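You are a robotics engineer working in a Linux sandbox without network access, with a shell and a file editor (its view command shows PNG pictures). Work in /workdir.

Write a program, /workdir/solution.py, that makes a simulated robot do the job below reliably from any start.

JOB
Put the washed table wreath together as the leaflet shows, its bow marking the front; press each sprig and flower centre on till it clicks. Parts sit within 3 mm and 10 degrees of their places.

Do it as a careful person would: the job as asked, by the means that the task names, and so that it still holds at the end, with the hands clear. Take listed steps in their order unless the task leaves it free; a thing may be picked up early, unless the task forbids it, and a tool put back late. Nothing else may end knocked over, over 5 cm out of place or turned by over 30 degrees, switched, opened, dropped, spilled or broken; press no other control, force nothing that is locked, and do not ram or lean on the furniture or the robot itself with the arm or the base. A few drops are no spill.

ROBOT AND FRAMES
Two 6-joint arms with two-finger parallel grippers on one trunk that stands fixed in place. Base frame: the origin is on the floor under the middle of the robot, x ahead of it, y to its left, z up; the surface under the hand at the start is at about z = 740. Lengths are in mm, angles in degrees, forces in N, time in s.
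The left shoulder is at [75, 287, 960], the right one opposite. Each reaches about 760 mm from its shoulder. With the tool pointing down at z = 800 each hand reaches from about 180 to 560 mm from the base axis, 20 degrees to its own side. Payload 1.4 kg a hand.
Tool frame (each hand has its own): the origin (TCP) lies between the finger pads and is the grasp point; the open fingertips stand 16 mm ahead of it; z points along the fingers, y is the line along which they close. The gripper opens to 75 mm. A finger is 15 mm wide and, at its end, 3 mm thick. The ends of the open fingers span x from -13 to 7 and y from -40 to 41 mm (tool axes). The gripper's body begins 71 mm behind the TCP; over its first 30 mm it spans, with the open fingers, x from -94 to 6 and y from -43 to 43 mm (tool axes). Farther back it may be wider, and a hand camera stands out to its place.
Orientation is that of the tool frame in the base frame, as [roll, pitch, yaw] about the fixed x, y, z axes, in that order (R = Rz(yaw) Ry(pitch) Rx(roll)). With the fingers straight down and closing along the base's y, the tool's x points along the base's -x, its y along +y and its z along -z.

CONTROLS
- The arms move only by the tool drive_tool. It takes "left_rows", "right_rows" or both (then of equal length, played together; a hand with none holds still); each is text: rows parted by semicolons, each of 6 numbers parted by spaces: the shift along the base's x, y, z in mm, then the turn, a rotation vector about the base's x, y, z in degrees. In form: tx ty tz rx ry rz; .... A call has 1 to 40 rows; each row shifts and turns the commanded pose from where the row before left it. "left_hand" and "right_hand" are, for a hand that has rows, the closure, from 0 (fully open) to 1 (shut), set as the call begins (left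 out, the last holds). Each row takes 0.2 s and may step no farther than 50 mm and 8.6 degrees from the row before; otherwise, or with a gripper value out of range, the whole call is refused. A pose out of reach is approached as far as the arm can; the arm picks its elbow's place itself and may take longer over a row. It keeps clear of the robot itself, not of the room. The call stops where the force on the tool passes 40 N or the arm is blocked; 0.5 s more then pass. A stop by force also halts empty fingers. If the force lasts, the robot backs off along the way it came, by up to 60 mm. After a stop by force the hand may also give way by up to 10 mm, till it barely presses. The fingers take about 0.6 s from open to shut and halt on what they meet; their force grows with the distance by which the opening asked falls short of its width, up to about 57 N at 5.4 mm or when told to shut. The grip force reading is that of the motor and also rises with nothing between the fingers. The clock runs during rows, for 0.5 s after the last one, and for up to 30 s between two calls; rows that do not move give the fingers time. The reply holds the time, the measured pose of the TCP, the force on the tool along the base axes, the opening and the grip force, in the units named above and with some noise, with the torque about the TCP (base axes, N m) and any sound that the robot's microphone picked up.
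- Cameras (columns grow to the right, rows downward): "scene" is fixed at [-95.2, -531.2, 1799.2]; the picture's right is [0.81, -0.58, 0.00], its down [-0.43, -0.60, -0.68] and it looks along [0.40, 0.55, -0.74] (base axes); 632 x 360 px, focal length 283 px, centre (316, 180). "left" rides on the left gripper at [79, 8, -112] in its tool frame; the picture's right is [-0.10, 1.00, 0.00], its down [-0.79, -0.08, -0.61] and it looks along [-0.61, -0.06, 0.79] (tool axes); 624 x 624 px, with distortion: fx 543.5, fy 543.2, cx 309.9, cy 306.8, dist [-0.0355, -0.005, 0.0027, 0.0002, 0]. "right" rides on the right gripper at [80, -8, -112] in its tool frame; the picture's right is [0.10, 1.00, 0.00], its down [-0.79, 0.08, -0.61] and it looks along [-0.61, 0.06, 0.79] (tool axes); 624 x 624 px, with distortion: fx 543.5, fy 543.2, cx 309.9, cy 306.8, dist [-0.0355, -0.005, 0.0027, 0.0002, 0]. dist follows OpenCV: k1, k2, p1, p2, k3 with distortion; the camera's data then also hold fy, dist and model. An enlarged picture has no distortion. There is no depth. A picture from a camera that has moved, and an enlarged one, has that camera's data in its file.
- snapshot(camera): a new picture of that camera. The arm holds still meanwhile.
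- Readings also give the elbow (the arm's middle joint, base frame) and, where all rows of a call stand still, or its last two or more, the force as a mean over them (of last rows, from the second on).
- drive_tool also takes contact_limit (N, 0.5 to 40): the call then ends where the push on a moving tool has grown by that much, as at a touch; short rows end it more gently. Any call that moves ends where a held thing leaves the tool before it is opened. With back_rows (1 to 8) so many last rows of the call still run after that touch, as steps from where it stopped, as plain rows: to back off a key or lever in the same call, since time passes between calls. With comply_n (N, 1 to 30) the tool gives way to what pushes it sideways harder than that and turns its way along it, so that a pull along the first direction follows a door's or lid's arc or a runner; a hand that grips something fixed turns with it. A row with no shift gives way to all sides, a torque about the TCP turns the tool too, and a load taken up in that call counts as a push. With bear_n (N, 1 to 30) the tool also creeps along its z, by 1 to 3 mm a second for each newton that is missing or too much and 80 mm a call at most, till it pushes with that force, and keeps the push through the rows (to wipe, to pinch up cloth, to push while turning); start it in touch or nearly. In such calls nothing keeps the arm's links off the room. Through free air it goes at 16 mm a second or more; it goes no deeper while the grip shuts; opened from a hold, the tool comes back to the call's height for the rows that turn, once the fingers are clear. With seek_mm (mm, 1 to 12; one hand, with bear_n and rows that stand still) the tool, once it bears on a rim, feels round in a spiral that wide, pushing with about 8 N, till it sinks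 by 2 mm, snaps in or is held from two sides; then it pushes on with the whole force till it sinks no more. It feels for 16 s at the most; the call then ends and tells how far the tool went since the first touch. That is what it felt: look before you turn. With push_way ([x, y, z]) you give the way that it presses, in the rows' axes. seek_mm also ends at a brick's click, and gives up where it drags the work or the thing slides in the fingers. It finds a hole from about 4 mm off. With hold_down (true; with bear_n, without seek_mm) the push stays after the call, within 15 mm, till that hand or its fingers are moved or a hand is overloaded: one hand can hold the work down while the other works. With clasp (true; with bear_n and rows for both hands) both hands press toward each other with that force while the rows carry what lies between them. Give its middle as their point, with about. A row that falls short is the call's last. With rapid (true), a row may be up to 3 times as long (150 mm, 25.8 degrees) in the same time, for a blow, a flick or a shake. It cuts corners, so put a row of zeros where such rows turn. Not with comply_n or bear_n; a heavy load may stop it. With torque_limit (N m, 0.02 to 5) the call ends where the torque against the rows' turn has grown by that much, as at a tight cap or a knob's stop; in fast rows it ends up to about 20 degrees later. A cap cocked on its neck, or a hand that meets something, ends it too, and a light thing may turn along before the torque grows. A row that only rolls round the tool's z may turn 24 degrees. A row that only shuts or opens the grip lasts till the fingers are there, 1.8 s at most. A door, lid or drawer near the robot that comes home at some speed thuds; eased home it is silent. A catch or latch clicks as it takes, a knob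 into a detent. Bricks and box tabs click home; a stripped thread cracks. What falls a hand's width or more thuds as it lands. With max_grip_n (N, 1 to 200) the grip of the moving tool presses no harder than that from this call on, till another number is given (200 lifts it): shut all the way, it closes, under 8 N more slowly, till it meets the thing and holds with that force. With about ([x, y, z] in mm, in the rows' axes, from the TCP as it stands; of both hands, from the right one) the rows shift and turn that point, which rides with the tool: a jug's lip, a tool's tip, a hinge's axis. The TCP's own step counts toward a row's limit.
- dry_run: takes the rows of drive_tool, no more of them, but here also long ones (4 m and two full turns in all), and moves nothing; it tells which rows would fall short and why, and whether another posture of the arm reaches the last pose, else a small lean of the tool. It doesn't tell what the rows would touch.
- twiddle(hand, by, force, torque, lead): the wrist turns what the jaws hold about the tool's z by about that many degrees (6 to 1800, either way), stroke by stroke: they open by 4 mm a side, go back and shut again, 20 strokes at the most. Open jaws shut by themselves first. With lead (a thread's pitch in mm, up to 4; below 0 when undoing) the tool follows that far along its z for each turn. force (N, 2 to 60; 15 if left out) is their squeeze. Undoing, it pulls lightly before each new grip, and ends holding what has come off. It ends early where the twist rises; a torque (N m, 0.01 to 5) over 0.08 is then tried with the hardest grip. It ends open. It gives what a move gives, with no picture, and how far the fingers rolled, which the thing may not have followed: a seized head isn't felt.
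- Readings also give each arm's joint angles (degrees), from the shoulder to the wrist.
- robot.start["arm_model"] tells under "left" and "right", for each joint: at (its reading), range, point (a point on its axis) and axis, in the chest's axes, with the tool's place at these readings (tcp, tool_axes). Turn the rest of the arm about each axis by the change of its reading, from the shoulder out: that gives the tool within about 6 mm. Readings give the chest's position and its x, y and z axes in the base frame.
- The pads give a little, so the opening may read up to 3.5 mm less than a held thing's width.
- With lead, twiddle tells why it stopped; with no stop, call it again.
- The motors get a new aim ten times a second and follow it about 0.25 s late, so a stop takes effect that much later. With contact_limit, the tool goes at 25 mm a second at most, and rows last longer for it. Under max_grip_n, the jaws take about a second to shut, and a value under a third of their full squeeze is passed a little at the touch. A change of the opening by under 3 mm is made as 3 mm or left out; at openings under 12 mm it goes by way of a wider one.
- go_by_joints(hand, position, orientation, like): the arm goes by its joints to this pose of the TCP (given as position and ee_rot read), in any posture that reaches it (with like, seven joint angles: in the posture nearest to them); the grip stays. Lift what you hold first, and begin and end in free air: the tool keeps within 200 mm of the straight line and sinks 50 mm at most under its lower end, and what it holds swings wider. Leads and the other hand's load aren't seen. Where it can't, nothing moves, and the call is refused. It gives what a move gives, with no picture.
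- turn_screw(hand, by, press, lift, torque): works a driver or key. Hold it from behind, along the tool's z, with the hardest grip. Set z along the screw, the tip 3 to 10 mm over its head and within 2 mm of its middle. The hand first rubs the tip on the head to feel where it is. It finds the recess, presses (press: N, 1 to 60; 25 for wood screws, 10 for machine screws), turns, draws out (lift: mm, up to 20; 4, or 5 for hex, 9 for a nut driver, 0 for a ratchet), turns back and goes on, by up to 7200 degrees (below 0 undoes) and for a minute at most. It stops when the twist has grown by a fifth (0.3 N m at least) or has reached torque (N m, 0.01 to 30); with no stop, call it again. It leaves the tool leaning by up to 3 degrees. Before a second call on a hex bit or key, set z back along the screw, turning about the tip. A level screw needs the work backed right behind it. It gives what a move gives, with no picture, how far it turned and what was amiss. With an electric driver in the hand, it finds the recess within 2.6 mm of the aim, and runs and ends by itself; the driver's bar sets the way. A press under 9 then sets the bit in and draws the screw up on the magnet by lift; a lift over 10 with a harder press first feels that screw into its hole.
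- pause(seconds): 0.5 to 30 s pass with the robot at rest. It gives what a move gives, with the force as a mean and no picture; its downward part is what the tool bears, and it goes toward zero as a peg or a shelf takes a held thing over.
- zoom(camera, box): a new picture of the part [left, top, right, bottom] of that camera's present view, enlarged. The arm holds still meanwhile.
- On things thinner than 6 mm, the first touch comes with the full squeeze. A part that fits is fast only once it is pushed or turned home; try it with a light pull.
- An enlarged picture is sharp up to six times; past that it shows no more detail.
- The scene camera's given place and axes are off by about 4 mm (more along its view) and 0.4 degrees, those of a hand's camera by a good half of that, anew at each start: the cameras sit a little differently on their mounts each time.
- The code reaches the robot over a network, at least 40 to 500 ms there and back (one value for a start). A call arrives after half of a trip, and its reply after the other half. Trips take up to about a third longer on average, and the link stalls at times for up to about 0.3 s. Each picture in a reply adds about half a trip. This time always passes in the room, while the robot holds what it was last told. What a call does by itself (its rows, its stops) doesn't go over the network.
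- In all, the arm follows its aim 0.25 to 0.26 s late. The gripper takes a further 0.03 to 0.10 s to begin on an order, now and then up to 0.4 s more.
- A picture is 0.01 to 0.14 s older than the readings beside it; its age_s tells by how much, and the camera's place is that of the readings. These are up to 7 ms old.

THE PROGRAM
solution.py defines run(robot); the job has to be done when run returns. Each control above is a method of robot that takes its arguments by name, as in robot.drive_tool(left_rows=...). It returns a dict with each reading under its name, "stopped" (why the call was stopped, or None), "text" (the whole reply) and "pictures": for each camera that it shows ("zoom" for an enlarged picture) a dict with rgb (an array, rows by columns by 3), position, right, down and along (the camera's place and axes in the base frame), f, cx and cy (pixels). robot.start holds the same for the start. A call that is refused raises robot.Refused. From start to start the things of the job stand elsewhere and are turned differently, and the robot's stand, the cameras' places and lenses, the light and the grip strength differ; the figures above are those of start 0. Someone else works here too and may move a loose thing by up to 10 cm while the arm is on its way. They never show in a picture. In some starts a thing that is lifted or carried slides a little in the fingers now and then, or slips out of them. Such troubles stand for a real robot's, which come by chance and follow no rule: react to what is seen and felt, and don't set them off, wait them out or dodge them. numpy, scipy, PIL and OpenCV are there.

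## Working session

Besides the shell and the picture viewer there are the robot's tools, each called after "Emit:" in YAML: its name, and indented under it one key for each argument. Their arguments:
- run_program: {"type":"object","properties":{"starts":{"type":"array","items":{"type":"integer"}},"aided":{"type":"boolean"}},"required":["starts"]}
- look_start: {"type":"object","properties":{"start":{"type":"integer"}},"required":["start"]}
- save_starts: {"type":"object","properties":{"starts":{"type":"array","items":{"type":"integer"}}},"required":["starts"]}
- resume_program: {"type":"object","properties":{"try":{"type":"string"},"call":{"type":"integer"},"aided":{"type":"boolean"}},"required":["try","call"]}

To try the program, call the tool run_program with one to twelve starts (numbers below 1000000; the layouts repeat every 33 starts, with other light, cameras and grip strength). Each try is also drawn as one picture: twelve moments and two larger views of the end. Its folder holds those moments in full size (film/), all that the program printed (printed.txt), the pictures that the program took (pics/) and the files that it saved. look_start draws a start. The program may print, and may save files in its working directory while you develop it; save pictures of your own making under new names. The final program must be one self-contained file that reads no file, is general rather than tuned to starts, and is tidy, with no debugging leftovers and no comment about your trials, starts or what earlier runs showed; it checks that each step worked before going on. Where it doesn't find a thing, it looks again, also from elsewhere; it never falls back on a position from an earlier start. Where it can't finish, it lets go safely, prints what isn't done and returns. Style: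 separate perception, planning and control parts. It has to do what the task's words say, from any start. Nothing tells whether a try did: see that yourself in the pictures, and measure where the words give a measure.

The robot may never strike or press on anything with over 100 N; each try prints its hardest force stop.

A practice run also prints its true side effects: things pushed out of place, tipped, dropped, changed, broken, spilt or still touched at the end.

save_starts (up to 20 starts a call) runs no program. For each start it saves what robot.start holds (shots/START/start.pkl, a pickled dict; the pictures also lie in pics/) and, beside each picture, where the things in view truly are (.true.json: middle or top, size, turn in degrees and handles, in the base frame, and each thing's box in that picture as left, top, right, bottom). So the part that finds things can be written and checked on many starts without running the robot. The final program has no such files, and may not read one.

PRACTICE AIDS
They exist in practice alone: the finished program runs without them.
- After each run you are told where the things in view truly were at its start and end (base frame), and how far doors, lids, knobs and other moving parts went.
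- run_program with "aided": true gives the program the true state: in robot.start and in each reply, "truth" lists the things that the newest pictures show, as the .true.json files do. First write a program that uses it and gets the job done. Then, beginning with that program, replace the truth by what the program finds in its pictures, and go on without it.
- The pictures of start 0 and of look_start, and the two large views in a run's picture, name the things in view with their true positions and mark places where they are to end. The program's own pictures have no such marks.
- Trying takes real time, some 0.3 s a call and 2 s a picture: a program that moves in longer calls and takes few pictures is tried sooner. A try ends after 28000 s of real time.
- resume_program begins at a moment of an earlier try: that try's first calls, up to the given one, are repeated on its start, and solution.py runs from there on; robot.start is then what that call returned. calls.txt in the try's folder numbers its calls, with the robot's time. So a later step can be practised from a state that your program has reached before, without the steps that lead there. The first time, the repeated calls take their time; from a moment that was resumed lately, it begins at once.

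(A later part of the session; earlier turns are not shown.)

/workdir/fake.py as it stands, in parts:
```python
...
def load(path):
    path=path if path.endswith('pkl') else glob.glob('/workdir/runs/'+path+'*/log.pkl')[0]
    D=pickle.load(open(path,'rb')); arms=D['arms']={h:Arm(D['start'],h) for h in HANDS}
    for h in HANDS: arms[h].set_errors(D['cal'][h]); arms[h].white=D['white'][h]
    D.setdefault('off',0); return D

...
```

View /tmp/m2a.png

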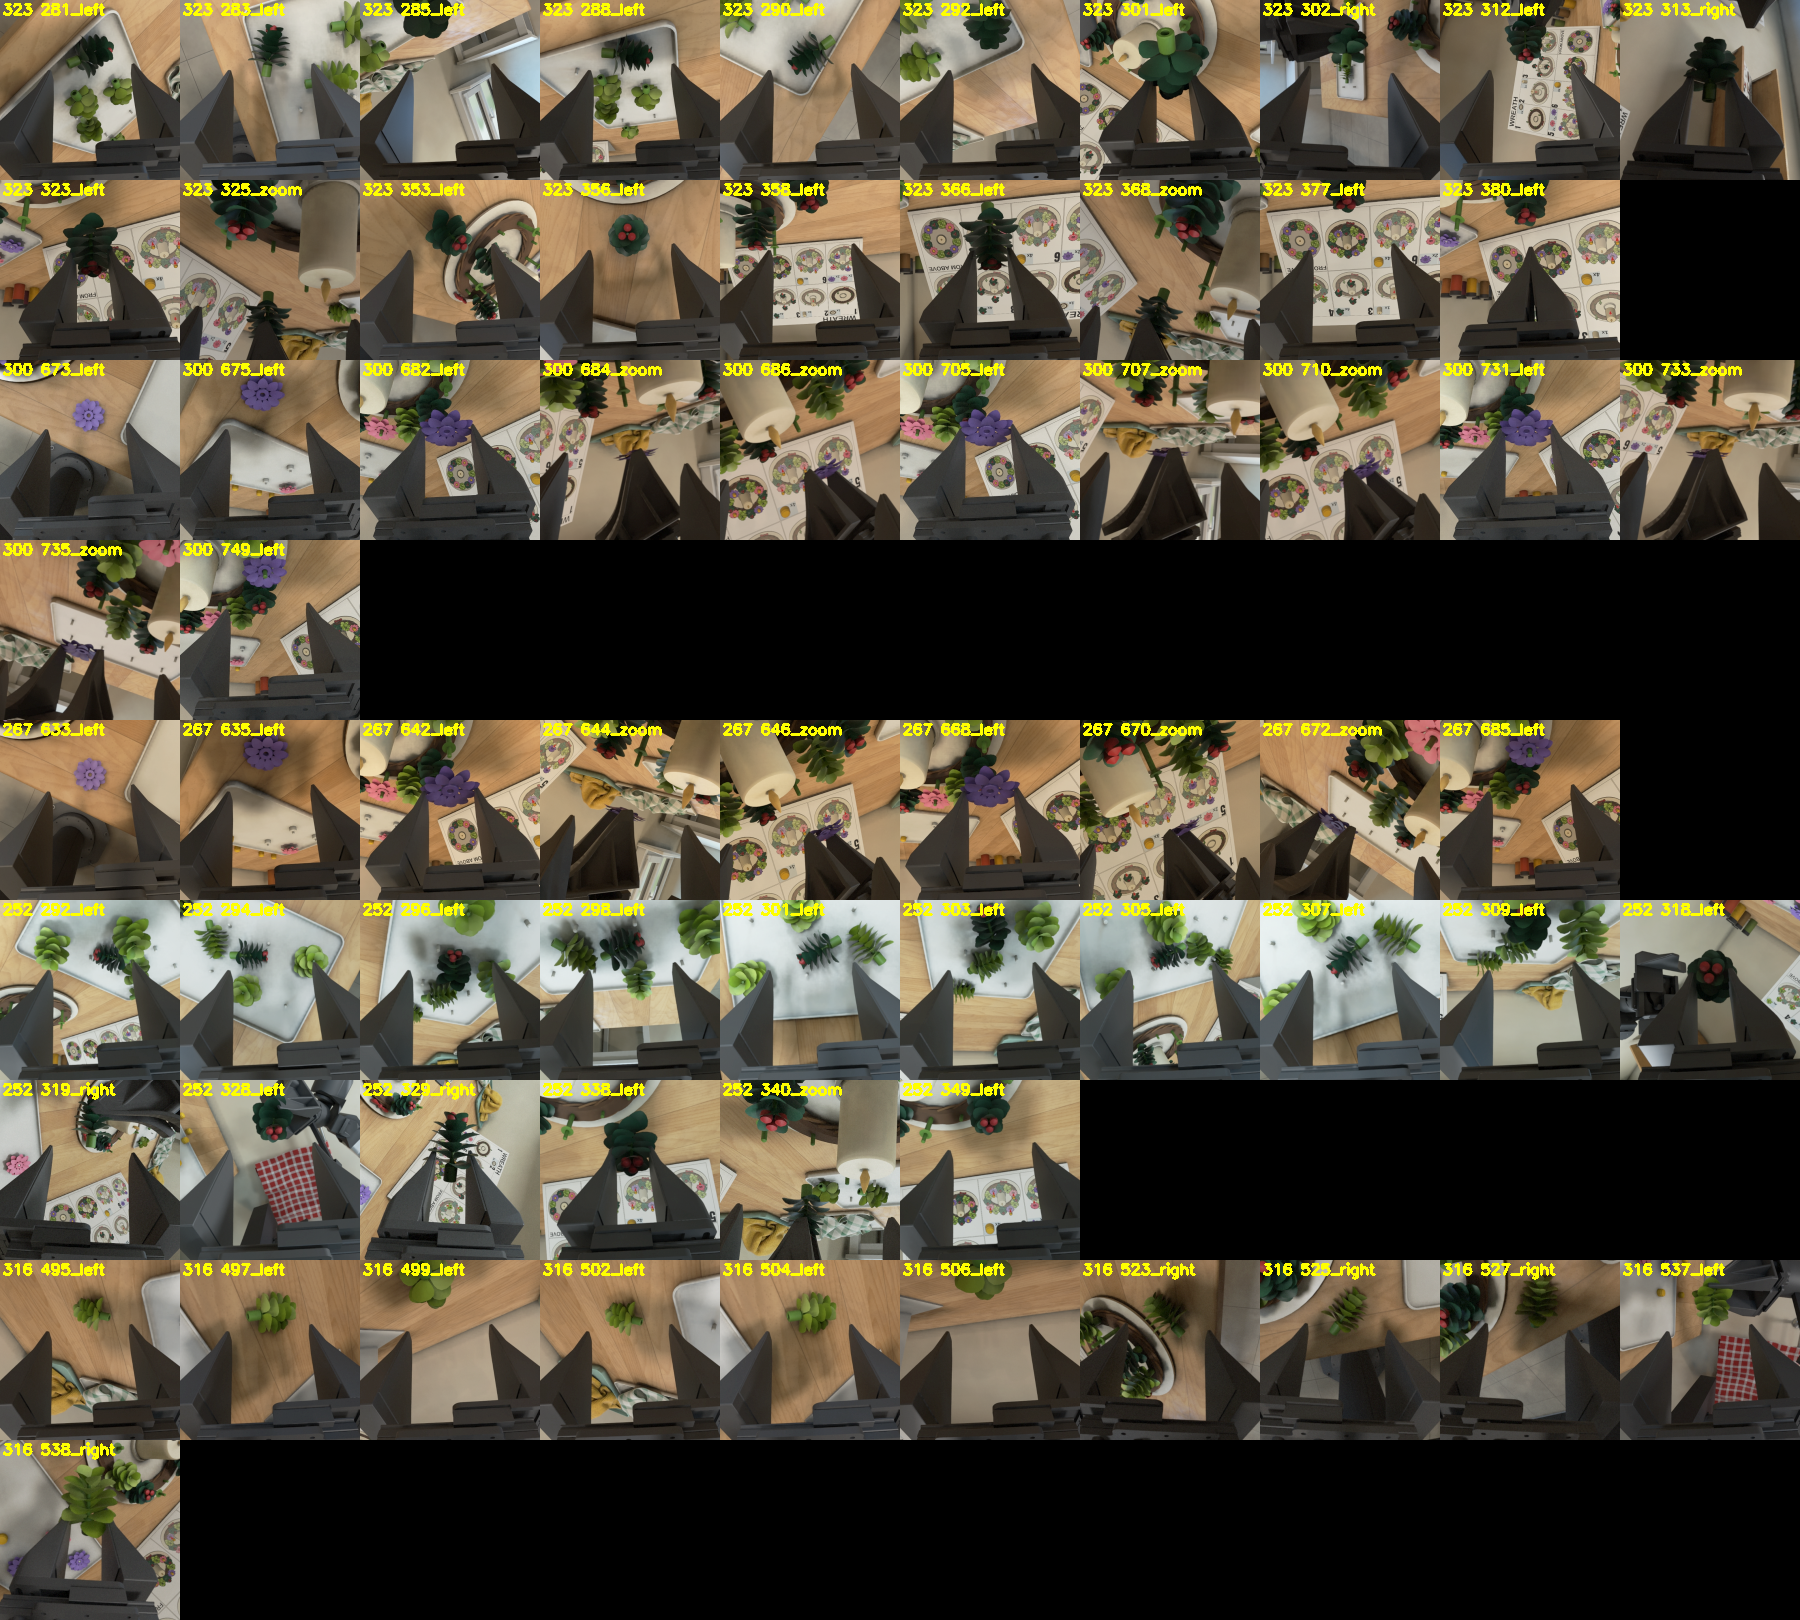

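View /tmp/m2b.png

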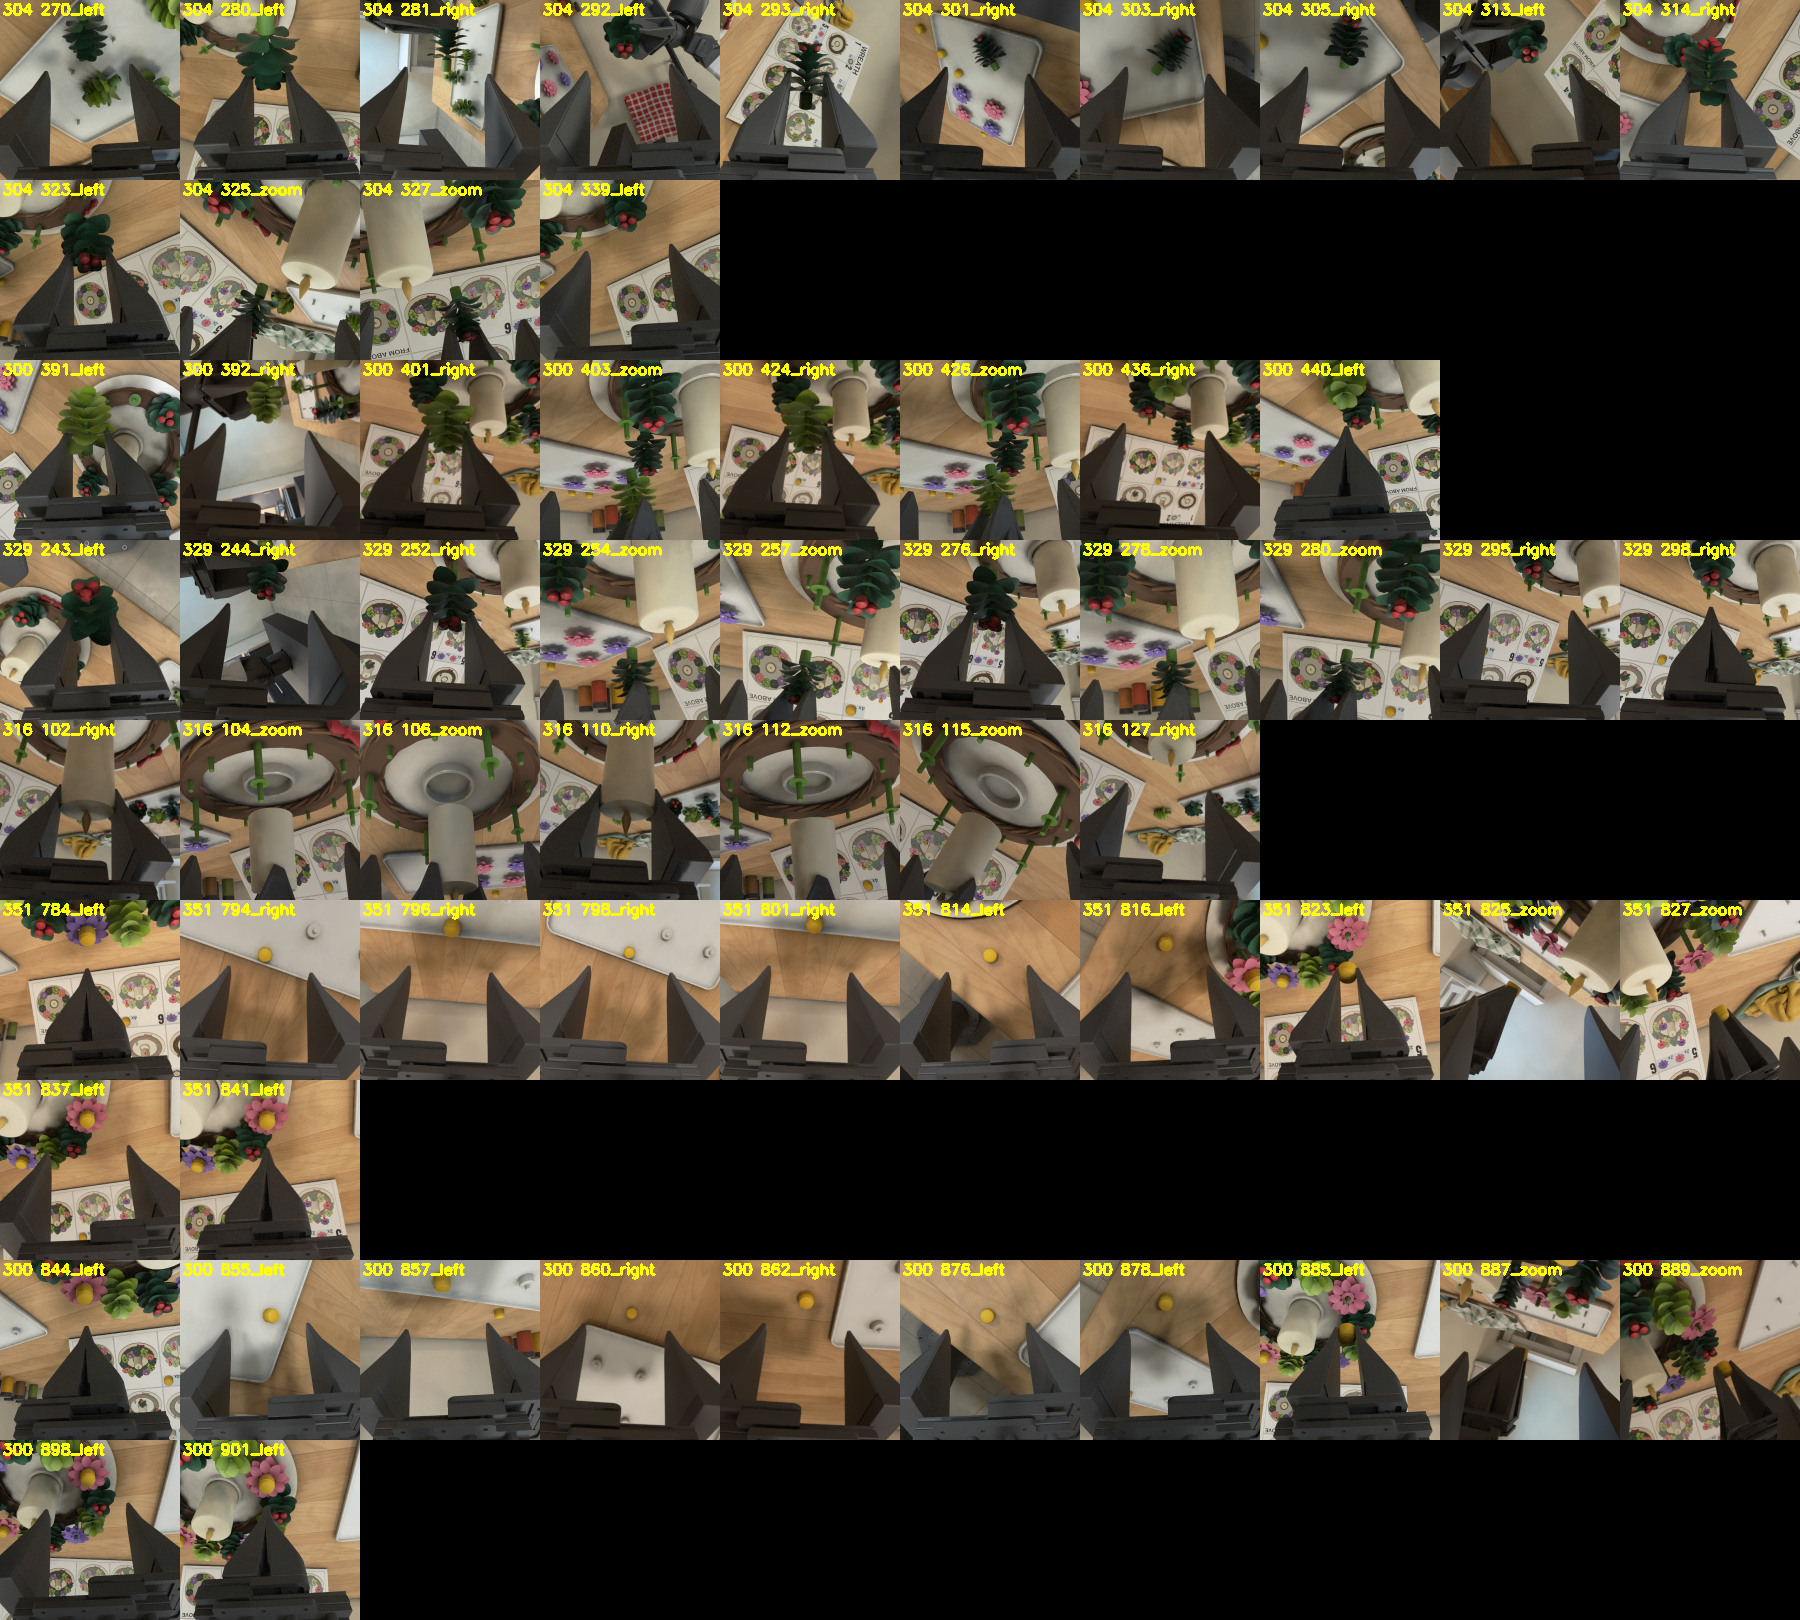

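```bash
cd /workdir; python3 - <<'E'
import json,glob,re
for s,a,b in [(304,280,305),(308,673,700)]:
    for p in sorted(glob.glob(f'runs/033_start{s}/pics/*.json'),key=lambda p:int(re.findall(r'(\d+)_\w+\.json',p)[0]) if re.findall(r'(\d+)_\w+\.json',p) else -1):
        m=re.findall(r'(\d+)_\w+\.json',p)
        if m and a<=int(m[0])<=b:
            j=json.load(open(p)); print(s,p.split('/')[-1],{k:v for k,v in j.items() if k in('position','time_s','age_s')})
E
sed -n '258,292p' runs/033_start304/calls.txt; echo; sed -n '618,643p' runs/033_start308/calls.txt; wc -l solution.py; grep -n "def \|^class \|^# " solution.py | sed -n '1,260p'; cat runs/033_start*/printed.txt | head
```

```text
304 280_left.json {'position': [358.6, 166.3, 1017.0], 'age_s': 0.03}
304 281_right.json {'position': [386.3, -67.4, 970.8], 'age_s': 0.043}
304 292_left.json {'position': [430.6, 128.4, 1030.0], 'age_s': 0.046}
304 293_right.json {'position': [329.3, -144.7, 1080.4], 'age_s': 0.039}
304 301_right.json {'position': [135.2, -185.4, 957.4], 'age_s': 0.034}
304 303_right.json {'position': [275.6, -311.2, 961.8], 'age_s': 0.024}
304 305_right.json {'position': [225.7, -339.3, 943.7], 'age_s': 0.046}
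308 673_right.json {'position': [422.6, -275.4, 926.2], 'age_s': 0.022}
308 686_left.json {'position': [281.6, -59.9, 1005.8], 'age_s': 0.047}
308 688_left.json {'position': [272.3, 10.9, 935.8], 'age_s': 0.048}
308 698_left.json {'position': [326.5, -31.5, 1002.7], 'age_s': 0.034}
308 700_left.json {'position': [254.7, 23.7, 918.6], 'age_s': 0.034}
258 563.4 s drive_tool
259 564.4 s drive_tool
260 569.0 s drive_tool
261 569.1 s snapshot
262 573.3 s drive_tool
263 573.4 s snapshot
264 576.0 s drive_tool
265 576.1 s snapshot
266 577.3 s drive_tool
267 579.9 s drive_tool
268 582.1 s drive_tool
269 583.5 s drive_tool
270 585.7 s drive_tool
271 591.7 s drive_tool
272 598.7 s drive_tool
273 598.8 s snapshot
274 598.9 s snapshot
275 600.8 s drive_tool
276 604.0 s drive_tool
277 605.4 s drive_tool
278 606.4 s drive_tool
279 608.6 s drive_tool
280 609.5 s drive_tool
281 616.8 s drive_tool
282 617.0 s snapshot
283 623.2 s drive_tool
284 623.2 s zoom
285 627.5 s drive_tool
286 627.5 s zoom
287 631.2 s drive_tool
288 635.0 s drive_tool
289 637.2 s drive_tool
290 639.3 s drive_tool
291 641.5 s drive_tool
292 642.9 s drive_tool

618 1581.0 s drive_tool
619 1583.5 s drive_tool
620 1587.7 s drive_tool
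621 1591.5 s drive_tool
622 1592.8 s drive_tool
623 1595.2 s drive_tool
624 1596.5 s drive_tool
625 1600.9 s drive_tool
626 1605.2 s drive_tool
627 1605.6 s snapshot
628 1610.1 s drive_tool
629 1610.5 s snapshot
630 1612.3 s drive_tool
631 1615.2 s drive_tool
632 1617.7 s drive_tool
633 1619.3 s drive_tool
634 1620.7 s drive_tool
635 1623.2 s drive_tool
636 1624.5 s drive_tool
637 1630.4 s drive_tool
638 1630.7 s snapshot
639 1635.8 s drive_tool
640 1636.3 s snapshot
641 1639.0 s drive_tool
642 1649.8 s drive_tool
643 1650.3 s snapshot
2739 solution.py
18:# ======================================================================================
19:# GEOMETRY (mm and degrees; a pose is a 4 x 4 matrix, and most helpers take stacks)
20:# ======================================================================================
26:def other_hand(hand):
30:def unit(v):
35:def norm(v):
39:def heading(deg):
45:def bearing(v):
50:def angle_between(a, b):
54:def turn(axis, deg):
62:def from_rotvec(v):
66:def to_rotvec(matrix):
70:def pose(position=(0, 0, 0), rotation=np.eye(3)):
77:def inverse(frame):
82:def apply(frame, points):
90:def shifted(frame, step):
94:def nudged(frame, six):
99:def tool_down(yaw, pitch=0.0, lean=0.0):
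104:class Kinematics:
110:    def __init__(self, start, hand):
133:    def chain(self, joints):
145:    def forward(self, joints):
148:    def inverse(self, tool):
167:    def margin(self, joints):
175:    def jacobian(self, joints):
181:class View:
184:    def __init__(self, picture):
196:    def labels(self):
200:    def eye(self):
203:    def project(self, points, camera=None):
215:    def scale(self, point):
219:    def inside(self, pixels, border=0):
223:def sample(image, pixels):
227:def grid(*axes):
232:def square_round(spot, half):
236:def level_cells(area, cell, height):
242:def hoops(*rings, count=8):
248:def between(first, second, count):
255:class Solid:
258:    def __init__(self, frame, half, is_round=False):
263:    def distance(self, points):
271:def cylinder_solid(frame, x, y, low, high, radius):
275:def box_solid(frame, xs, ys, zs):
280:def clearance(centres, radii, solids, limit=25.0):
295:def ball_gap(centres, radii, other_centres, other_radii):
302:# ======================================================================================
303:# MODEL: the things of the job, the arms, and what is known of the table
304:# ======================================================================================
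312:# The ring's frame lies on the floor under its middle, with x toward the bow.
321:# What the leaflet shows on the twelve pegs, anticlockwise from the bow as seen from above.
331:# The firm body of each part, as cylinders (bottom, top, radius) on its axis.
336:# The robot's own bench, mast and shoulders, and how far out it can take things from the table.
345:# How far in front of the ring's middle, and how far to its right, the table's corner at the wall may be.
349:def room_solids(middle, surveyed, corner=NEAREST_CORNER):
358:def peg_cylinders(index):
370:def cylinder_points(cylinder, count=16):
377:class Part:
384:    def family(self):
388:    def shape(self):
392:    def length(self):
396:    def radius(self):
400:    def axis(self):
404:    def middle(self):
408:    def upright(self):
411:    def least_opening(self, hold):
415:    def fills(self, opening, hold):
419:    def solids(self, wider=0.0):
422:    def outline(self):
427:    def hull(self):
434:class Seat:
444:    def done(self):
447:    def frame(self, ring):
451:def leaflet_steps():
453:    def sprigs(kind):
460:def finger_corners(width, side):
462:    def slab(z, x_low, thickness):
469:def gripper_balls(hand, width):
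483:class Arm:
490:    def __init__(self, start, hand):
500:    def set_errors(self, values):
507:    def take_in(self, reply):
515:    def grasp(self, part, hold):
522:    def place_in_hand(self, in_hand):
525:    def release(self):
529:    def bend(self, joints):
536:    def tool_at(self, joints):
539:    def solve(self, tool):
543:    def margin(self, joints):
546:    def yielding(self, joints, point):
554:    def home(self):
558:    def tool(self):
561:    def link_balls(self, joints):
571:    def balls(self, joints, width, loaded=False):
580:    def own_gap(self, joints):
587:    def solids(self, joints=None, width=None):
601:class World:
604:    def __init__(self):
615:    def seats(self):
619:    def fitted(self):
622:    def bare_pegs(self):
631:    def wanted(self):
636:    def complete(self):
640:    def in_tray(self, points):
647:    def floor(self, point):
651:    def part_solids(self, without=None):
654:    def fixtures(self):
666:    def floors(self):
671:    def groups(self, without=None):
675:    def solids(self):
679:# ======================================================================================
680:# PERCEPTION: outlines, the ring, and the arms' calibration on it
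681:# ======================================================================================
683:def fill_hulls(view, point_sets):
691:def gripper_mask(view, tool, width, grow=10):
700:def cylinder_outline(view, frame, cylinders, step=2.0):
731:def find_edges(strength, member, pixels, normals, reach, least, blur=1.0):
745:def plate_colour(view, ring):
754:def peg_colour(view, white):
761:def fit_cylinders(view, frame, cylinders, colour, reaches, slack):
776:        def misfit(six):
786:def top_down(view, cells):
793:def spot_ring(view):
805:    def total(image, kernel):
818:def match_pegs(view, ring, colour, shift, spins):
842:    def misfit(six):
847:def fit_ring(view, ring, shift=60, spins=range(-8, 9, 2)):
856:def bow_votes(view, ring):
864:def calibrate(arms, sightings, ring):
871:    def unpack(values):
876:    def gaps(values):
887:# ======================================================================================
888:# PERCEPTION: colours
889:# ======================================================================================
897:def chroma(view, blur=0.8):
904:def label_colours(view):
932:class Evidence:
935:    def __init__(self, views, blur=1.2):
940:    def mask(self, index, names):
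946:    def count(self, points, names):
955:    def share(self, points, names):
959:    def mean_share(self, points, names):
963:    def masked(self, hulls):
971:    def without(self, parts):
974:    def without_ring(self, world):
980:# ======================================================================================
981:# PERCEPTION: the loose parts, the trays, and what else stands on the table
982:# ======================================================================================
990:# What each part looks like: points in its frame, their colours, and their weight.
1004:# How each part can rest: the tilt of its axis, and the height of its middle over the floor.
1009:def resting_frames(family, values):
1015:def likeness(evidence, kind, frames):
1023:def climb(score, start, spread, rounds=7, count=70, lean=False):
1039:class SprigMatch:
1048:    def __init__(self, evidence, kind):
1054:    def covered(self, view, sums, frames):
1064:    def neck(self, frames):
1079:    def __call__(self, frames):
1085:def matcher_for(evidence, kind):
1090:def fit_rests(match, family, near, floor, reach):
1094:        def score(values):
1108:def refit(views, part, world, others, reach):
1119:def apart(part, others):
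1125:def likeliest(worths, count, present):
1129:    def completed(chosen):
1137:def heat_map(evidence, kind, cells):
1139:    def share(level, names, size):
1149:def guess_parts(evidence, kind, count, area, world):
1167:def find_parts(evidence, wanted, area, world):
1182:def find_wreath(evidence, world):
1190:    def frames(values):
1193:    def plate(values):
1196:    def score(values):
1209:def looks_empty(views, seat, world):
1216:def rectangle(half, step=12.0):
1223:def find_tray(evidence, area):
1225:    def score(values, band):
1246:def find_table_corner(evidence, middle):
1248:    def extent(outward, least, most, beside):
1257:def find_clutter(evidence, area, world):
1279:# ======================================================================================
1280:# PERCEPTION: a part in the fingers, and the seat under it
1281:# ======================================================================================
1283:# What shows of each part: convex pieces, with how ragged their outline is, and the colours that they have.
1292:def in_sight(view, points, solids, holder, start=4.0):
1303:def locate_ring(views, world, holder):
1314:    def placed(values):
1330:        def gaps(values):
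1335:        def misfit(values):
1346:def hull_outline(view, frame, points, step):
1354:    def along(values, lead):
1360:class HeldSight:
1363:    def __init__(self, view, holder, world):
1376:    def probes(self, frame, spread):
1393:    def match(self, frames, probes):
1406:def locate_held(views, holder, world):
1413:    def in_hand(values):
1416:    def matcher(values, spread):
1421:    def scorer(values, spread):
1424:        def score(trials):
1429:    def refine(values):
1447:# ======================================================================================
1448:# PLANNING: routes through free air, and places to look from
1449:# ======================================================================================
1451:class NoWay(Exception):
1455:class Stuck(NoWay):
1459:class Misfit(NoWay):
1463:class Dropped(NoWay):
1466:    def __init__(self, part):
1471:class Moved(NoWay):
1474:    def __init__(self, part):
1483:def gaps_at(arm, joints, solids, width=None, limit=25.0):
1489:def joint_line(first, second, step=2.0):
1494:def travel(first, second):
1499:def lifted(arm, joints):
1508:class Passage:
1512:    def __init__(self, arm, goal, groups):
1516:    def gaps(self, joints):
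1521:    def free(self, first, second):
1530:    def plain_route(self):
1541:    def winding_route(self):
1545:        def nearest(tree, joints):
1557:    def shortened(self, route):
1565:def viewpoints(arm, target, distances, solids, rows=(-130,), gap=TRAVEL_GAP + 4):
1577:def elevation(cameras, target):
1581:def in_short_order(start, postures):
1590:def varied_views(arm, ring, solids, count):
1601:def seen_by(cameras, points, open_fingers=True):
1609:def close_views(arm, part, over, solids):
1619:def covering_views(arm, cells, solids, most, distances=(270, 350, 440)):
1639:def side_views(helper, holder, target, solids, world, count):
1651:    def sight_gap(point, start):
1671:def run_up(arm, tool, pivot, rise):
1674:    def postures(heights, turns):
1685:# ======================================================================================
1686:# PLANNING: how to hold a part, hand it over, and bring it to its seat
1687:# ======================================================================================
1698:class Hold:
1710:    def tools(self, spins):
1716:class ActualHold:
1719:    def __init__(self, arm):
1722:    def tools(self, spins):
1726:def tip_holds(width, levels):
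1744:# The holds that leave a part's lower end free for its seat.
1748:# The holds, from below, in which one hand keeps a sprig while the other changes its own.
1751:# Ways to fetch a sprig that lies awkwardly: askew, with the very fingertips, or by its two ends.
1757:# Ways to fetch a sprig at the very end of the arm's reach: by its tube, or by the tip of its crown.
1763:# How the shut fingertips stand over a part's top, to press it home.
1770:class Grip:
1778:    def tool(self, frame):
1783:def strain(arm, joints):
1789:def descent_gaps(arm, descents, opening, groups):
1797:def tightness(floor, fixed, loose, room, own):
1804:def across_rim(tools, opening, world):
1811:def cheapest_first(grips):
1815:def find_grips(arm, frame, holds, world, rise, without=None, slacks=(15, 9)):
1839:def seat_grips(arm, seat, world, holds):
1850:def plan_presses(seat, arms, world):
1862:def meeting_gaps(hand, hold, other_hold):
1865:    def balls(side, tools, width, back=0):
1878:def meeting_cost(hand, hold, other_hold):
```

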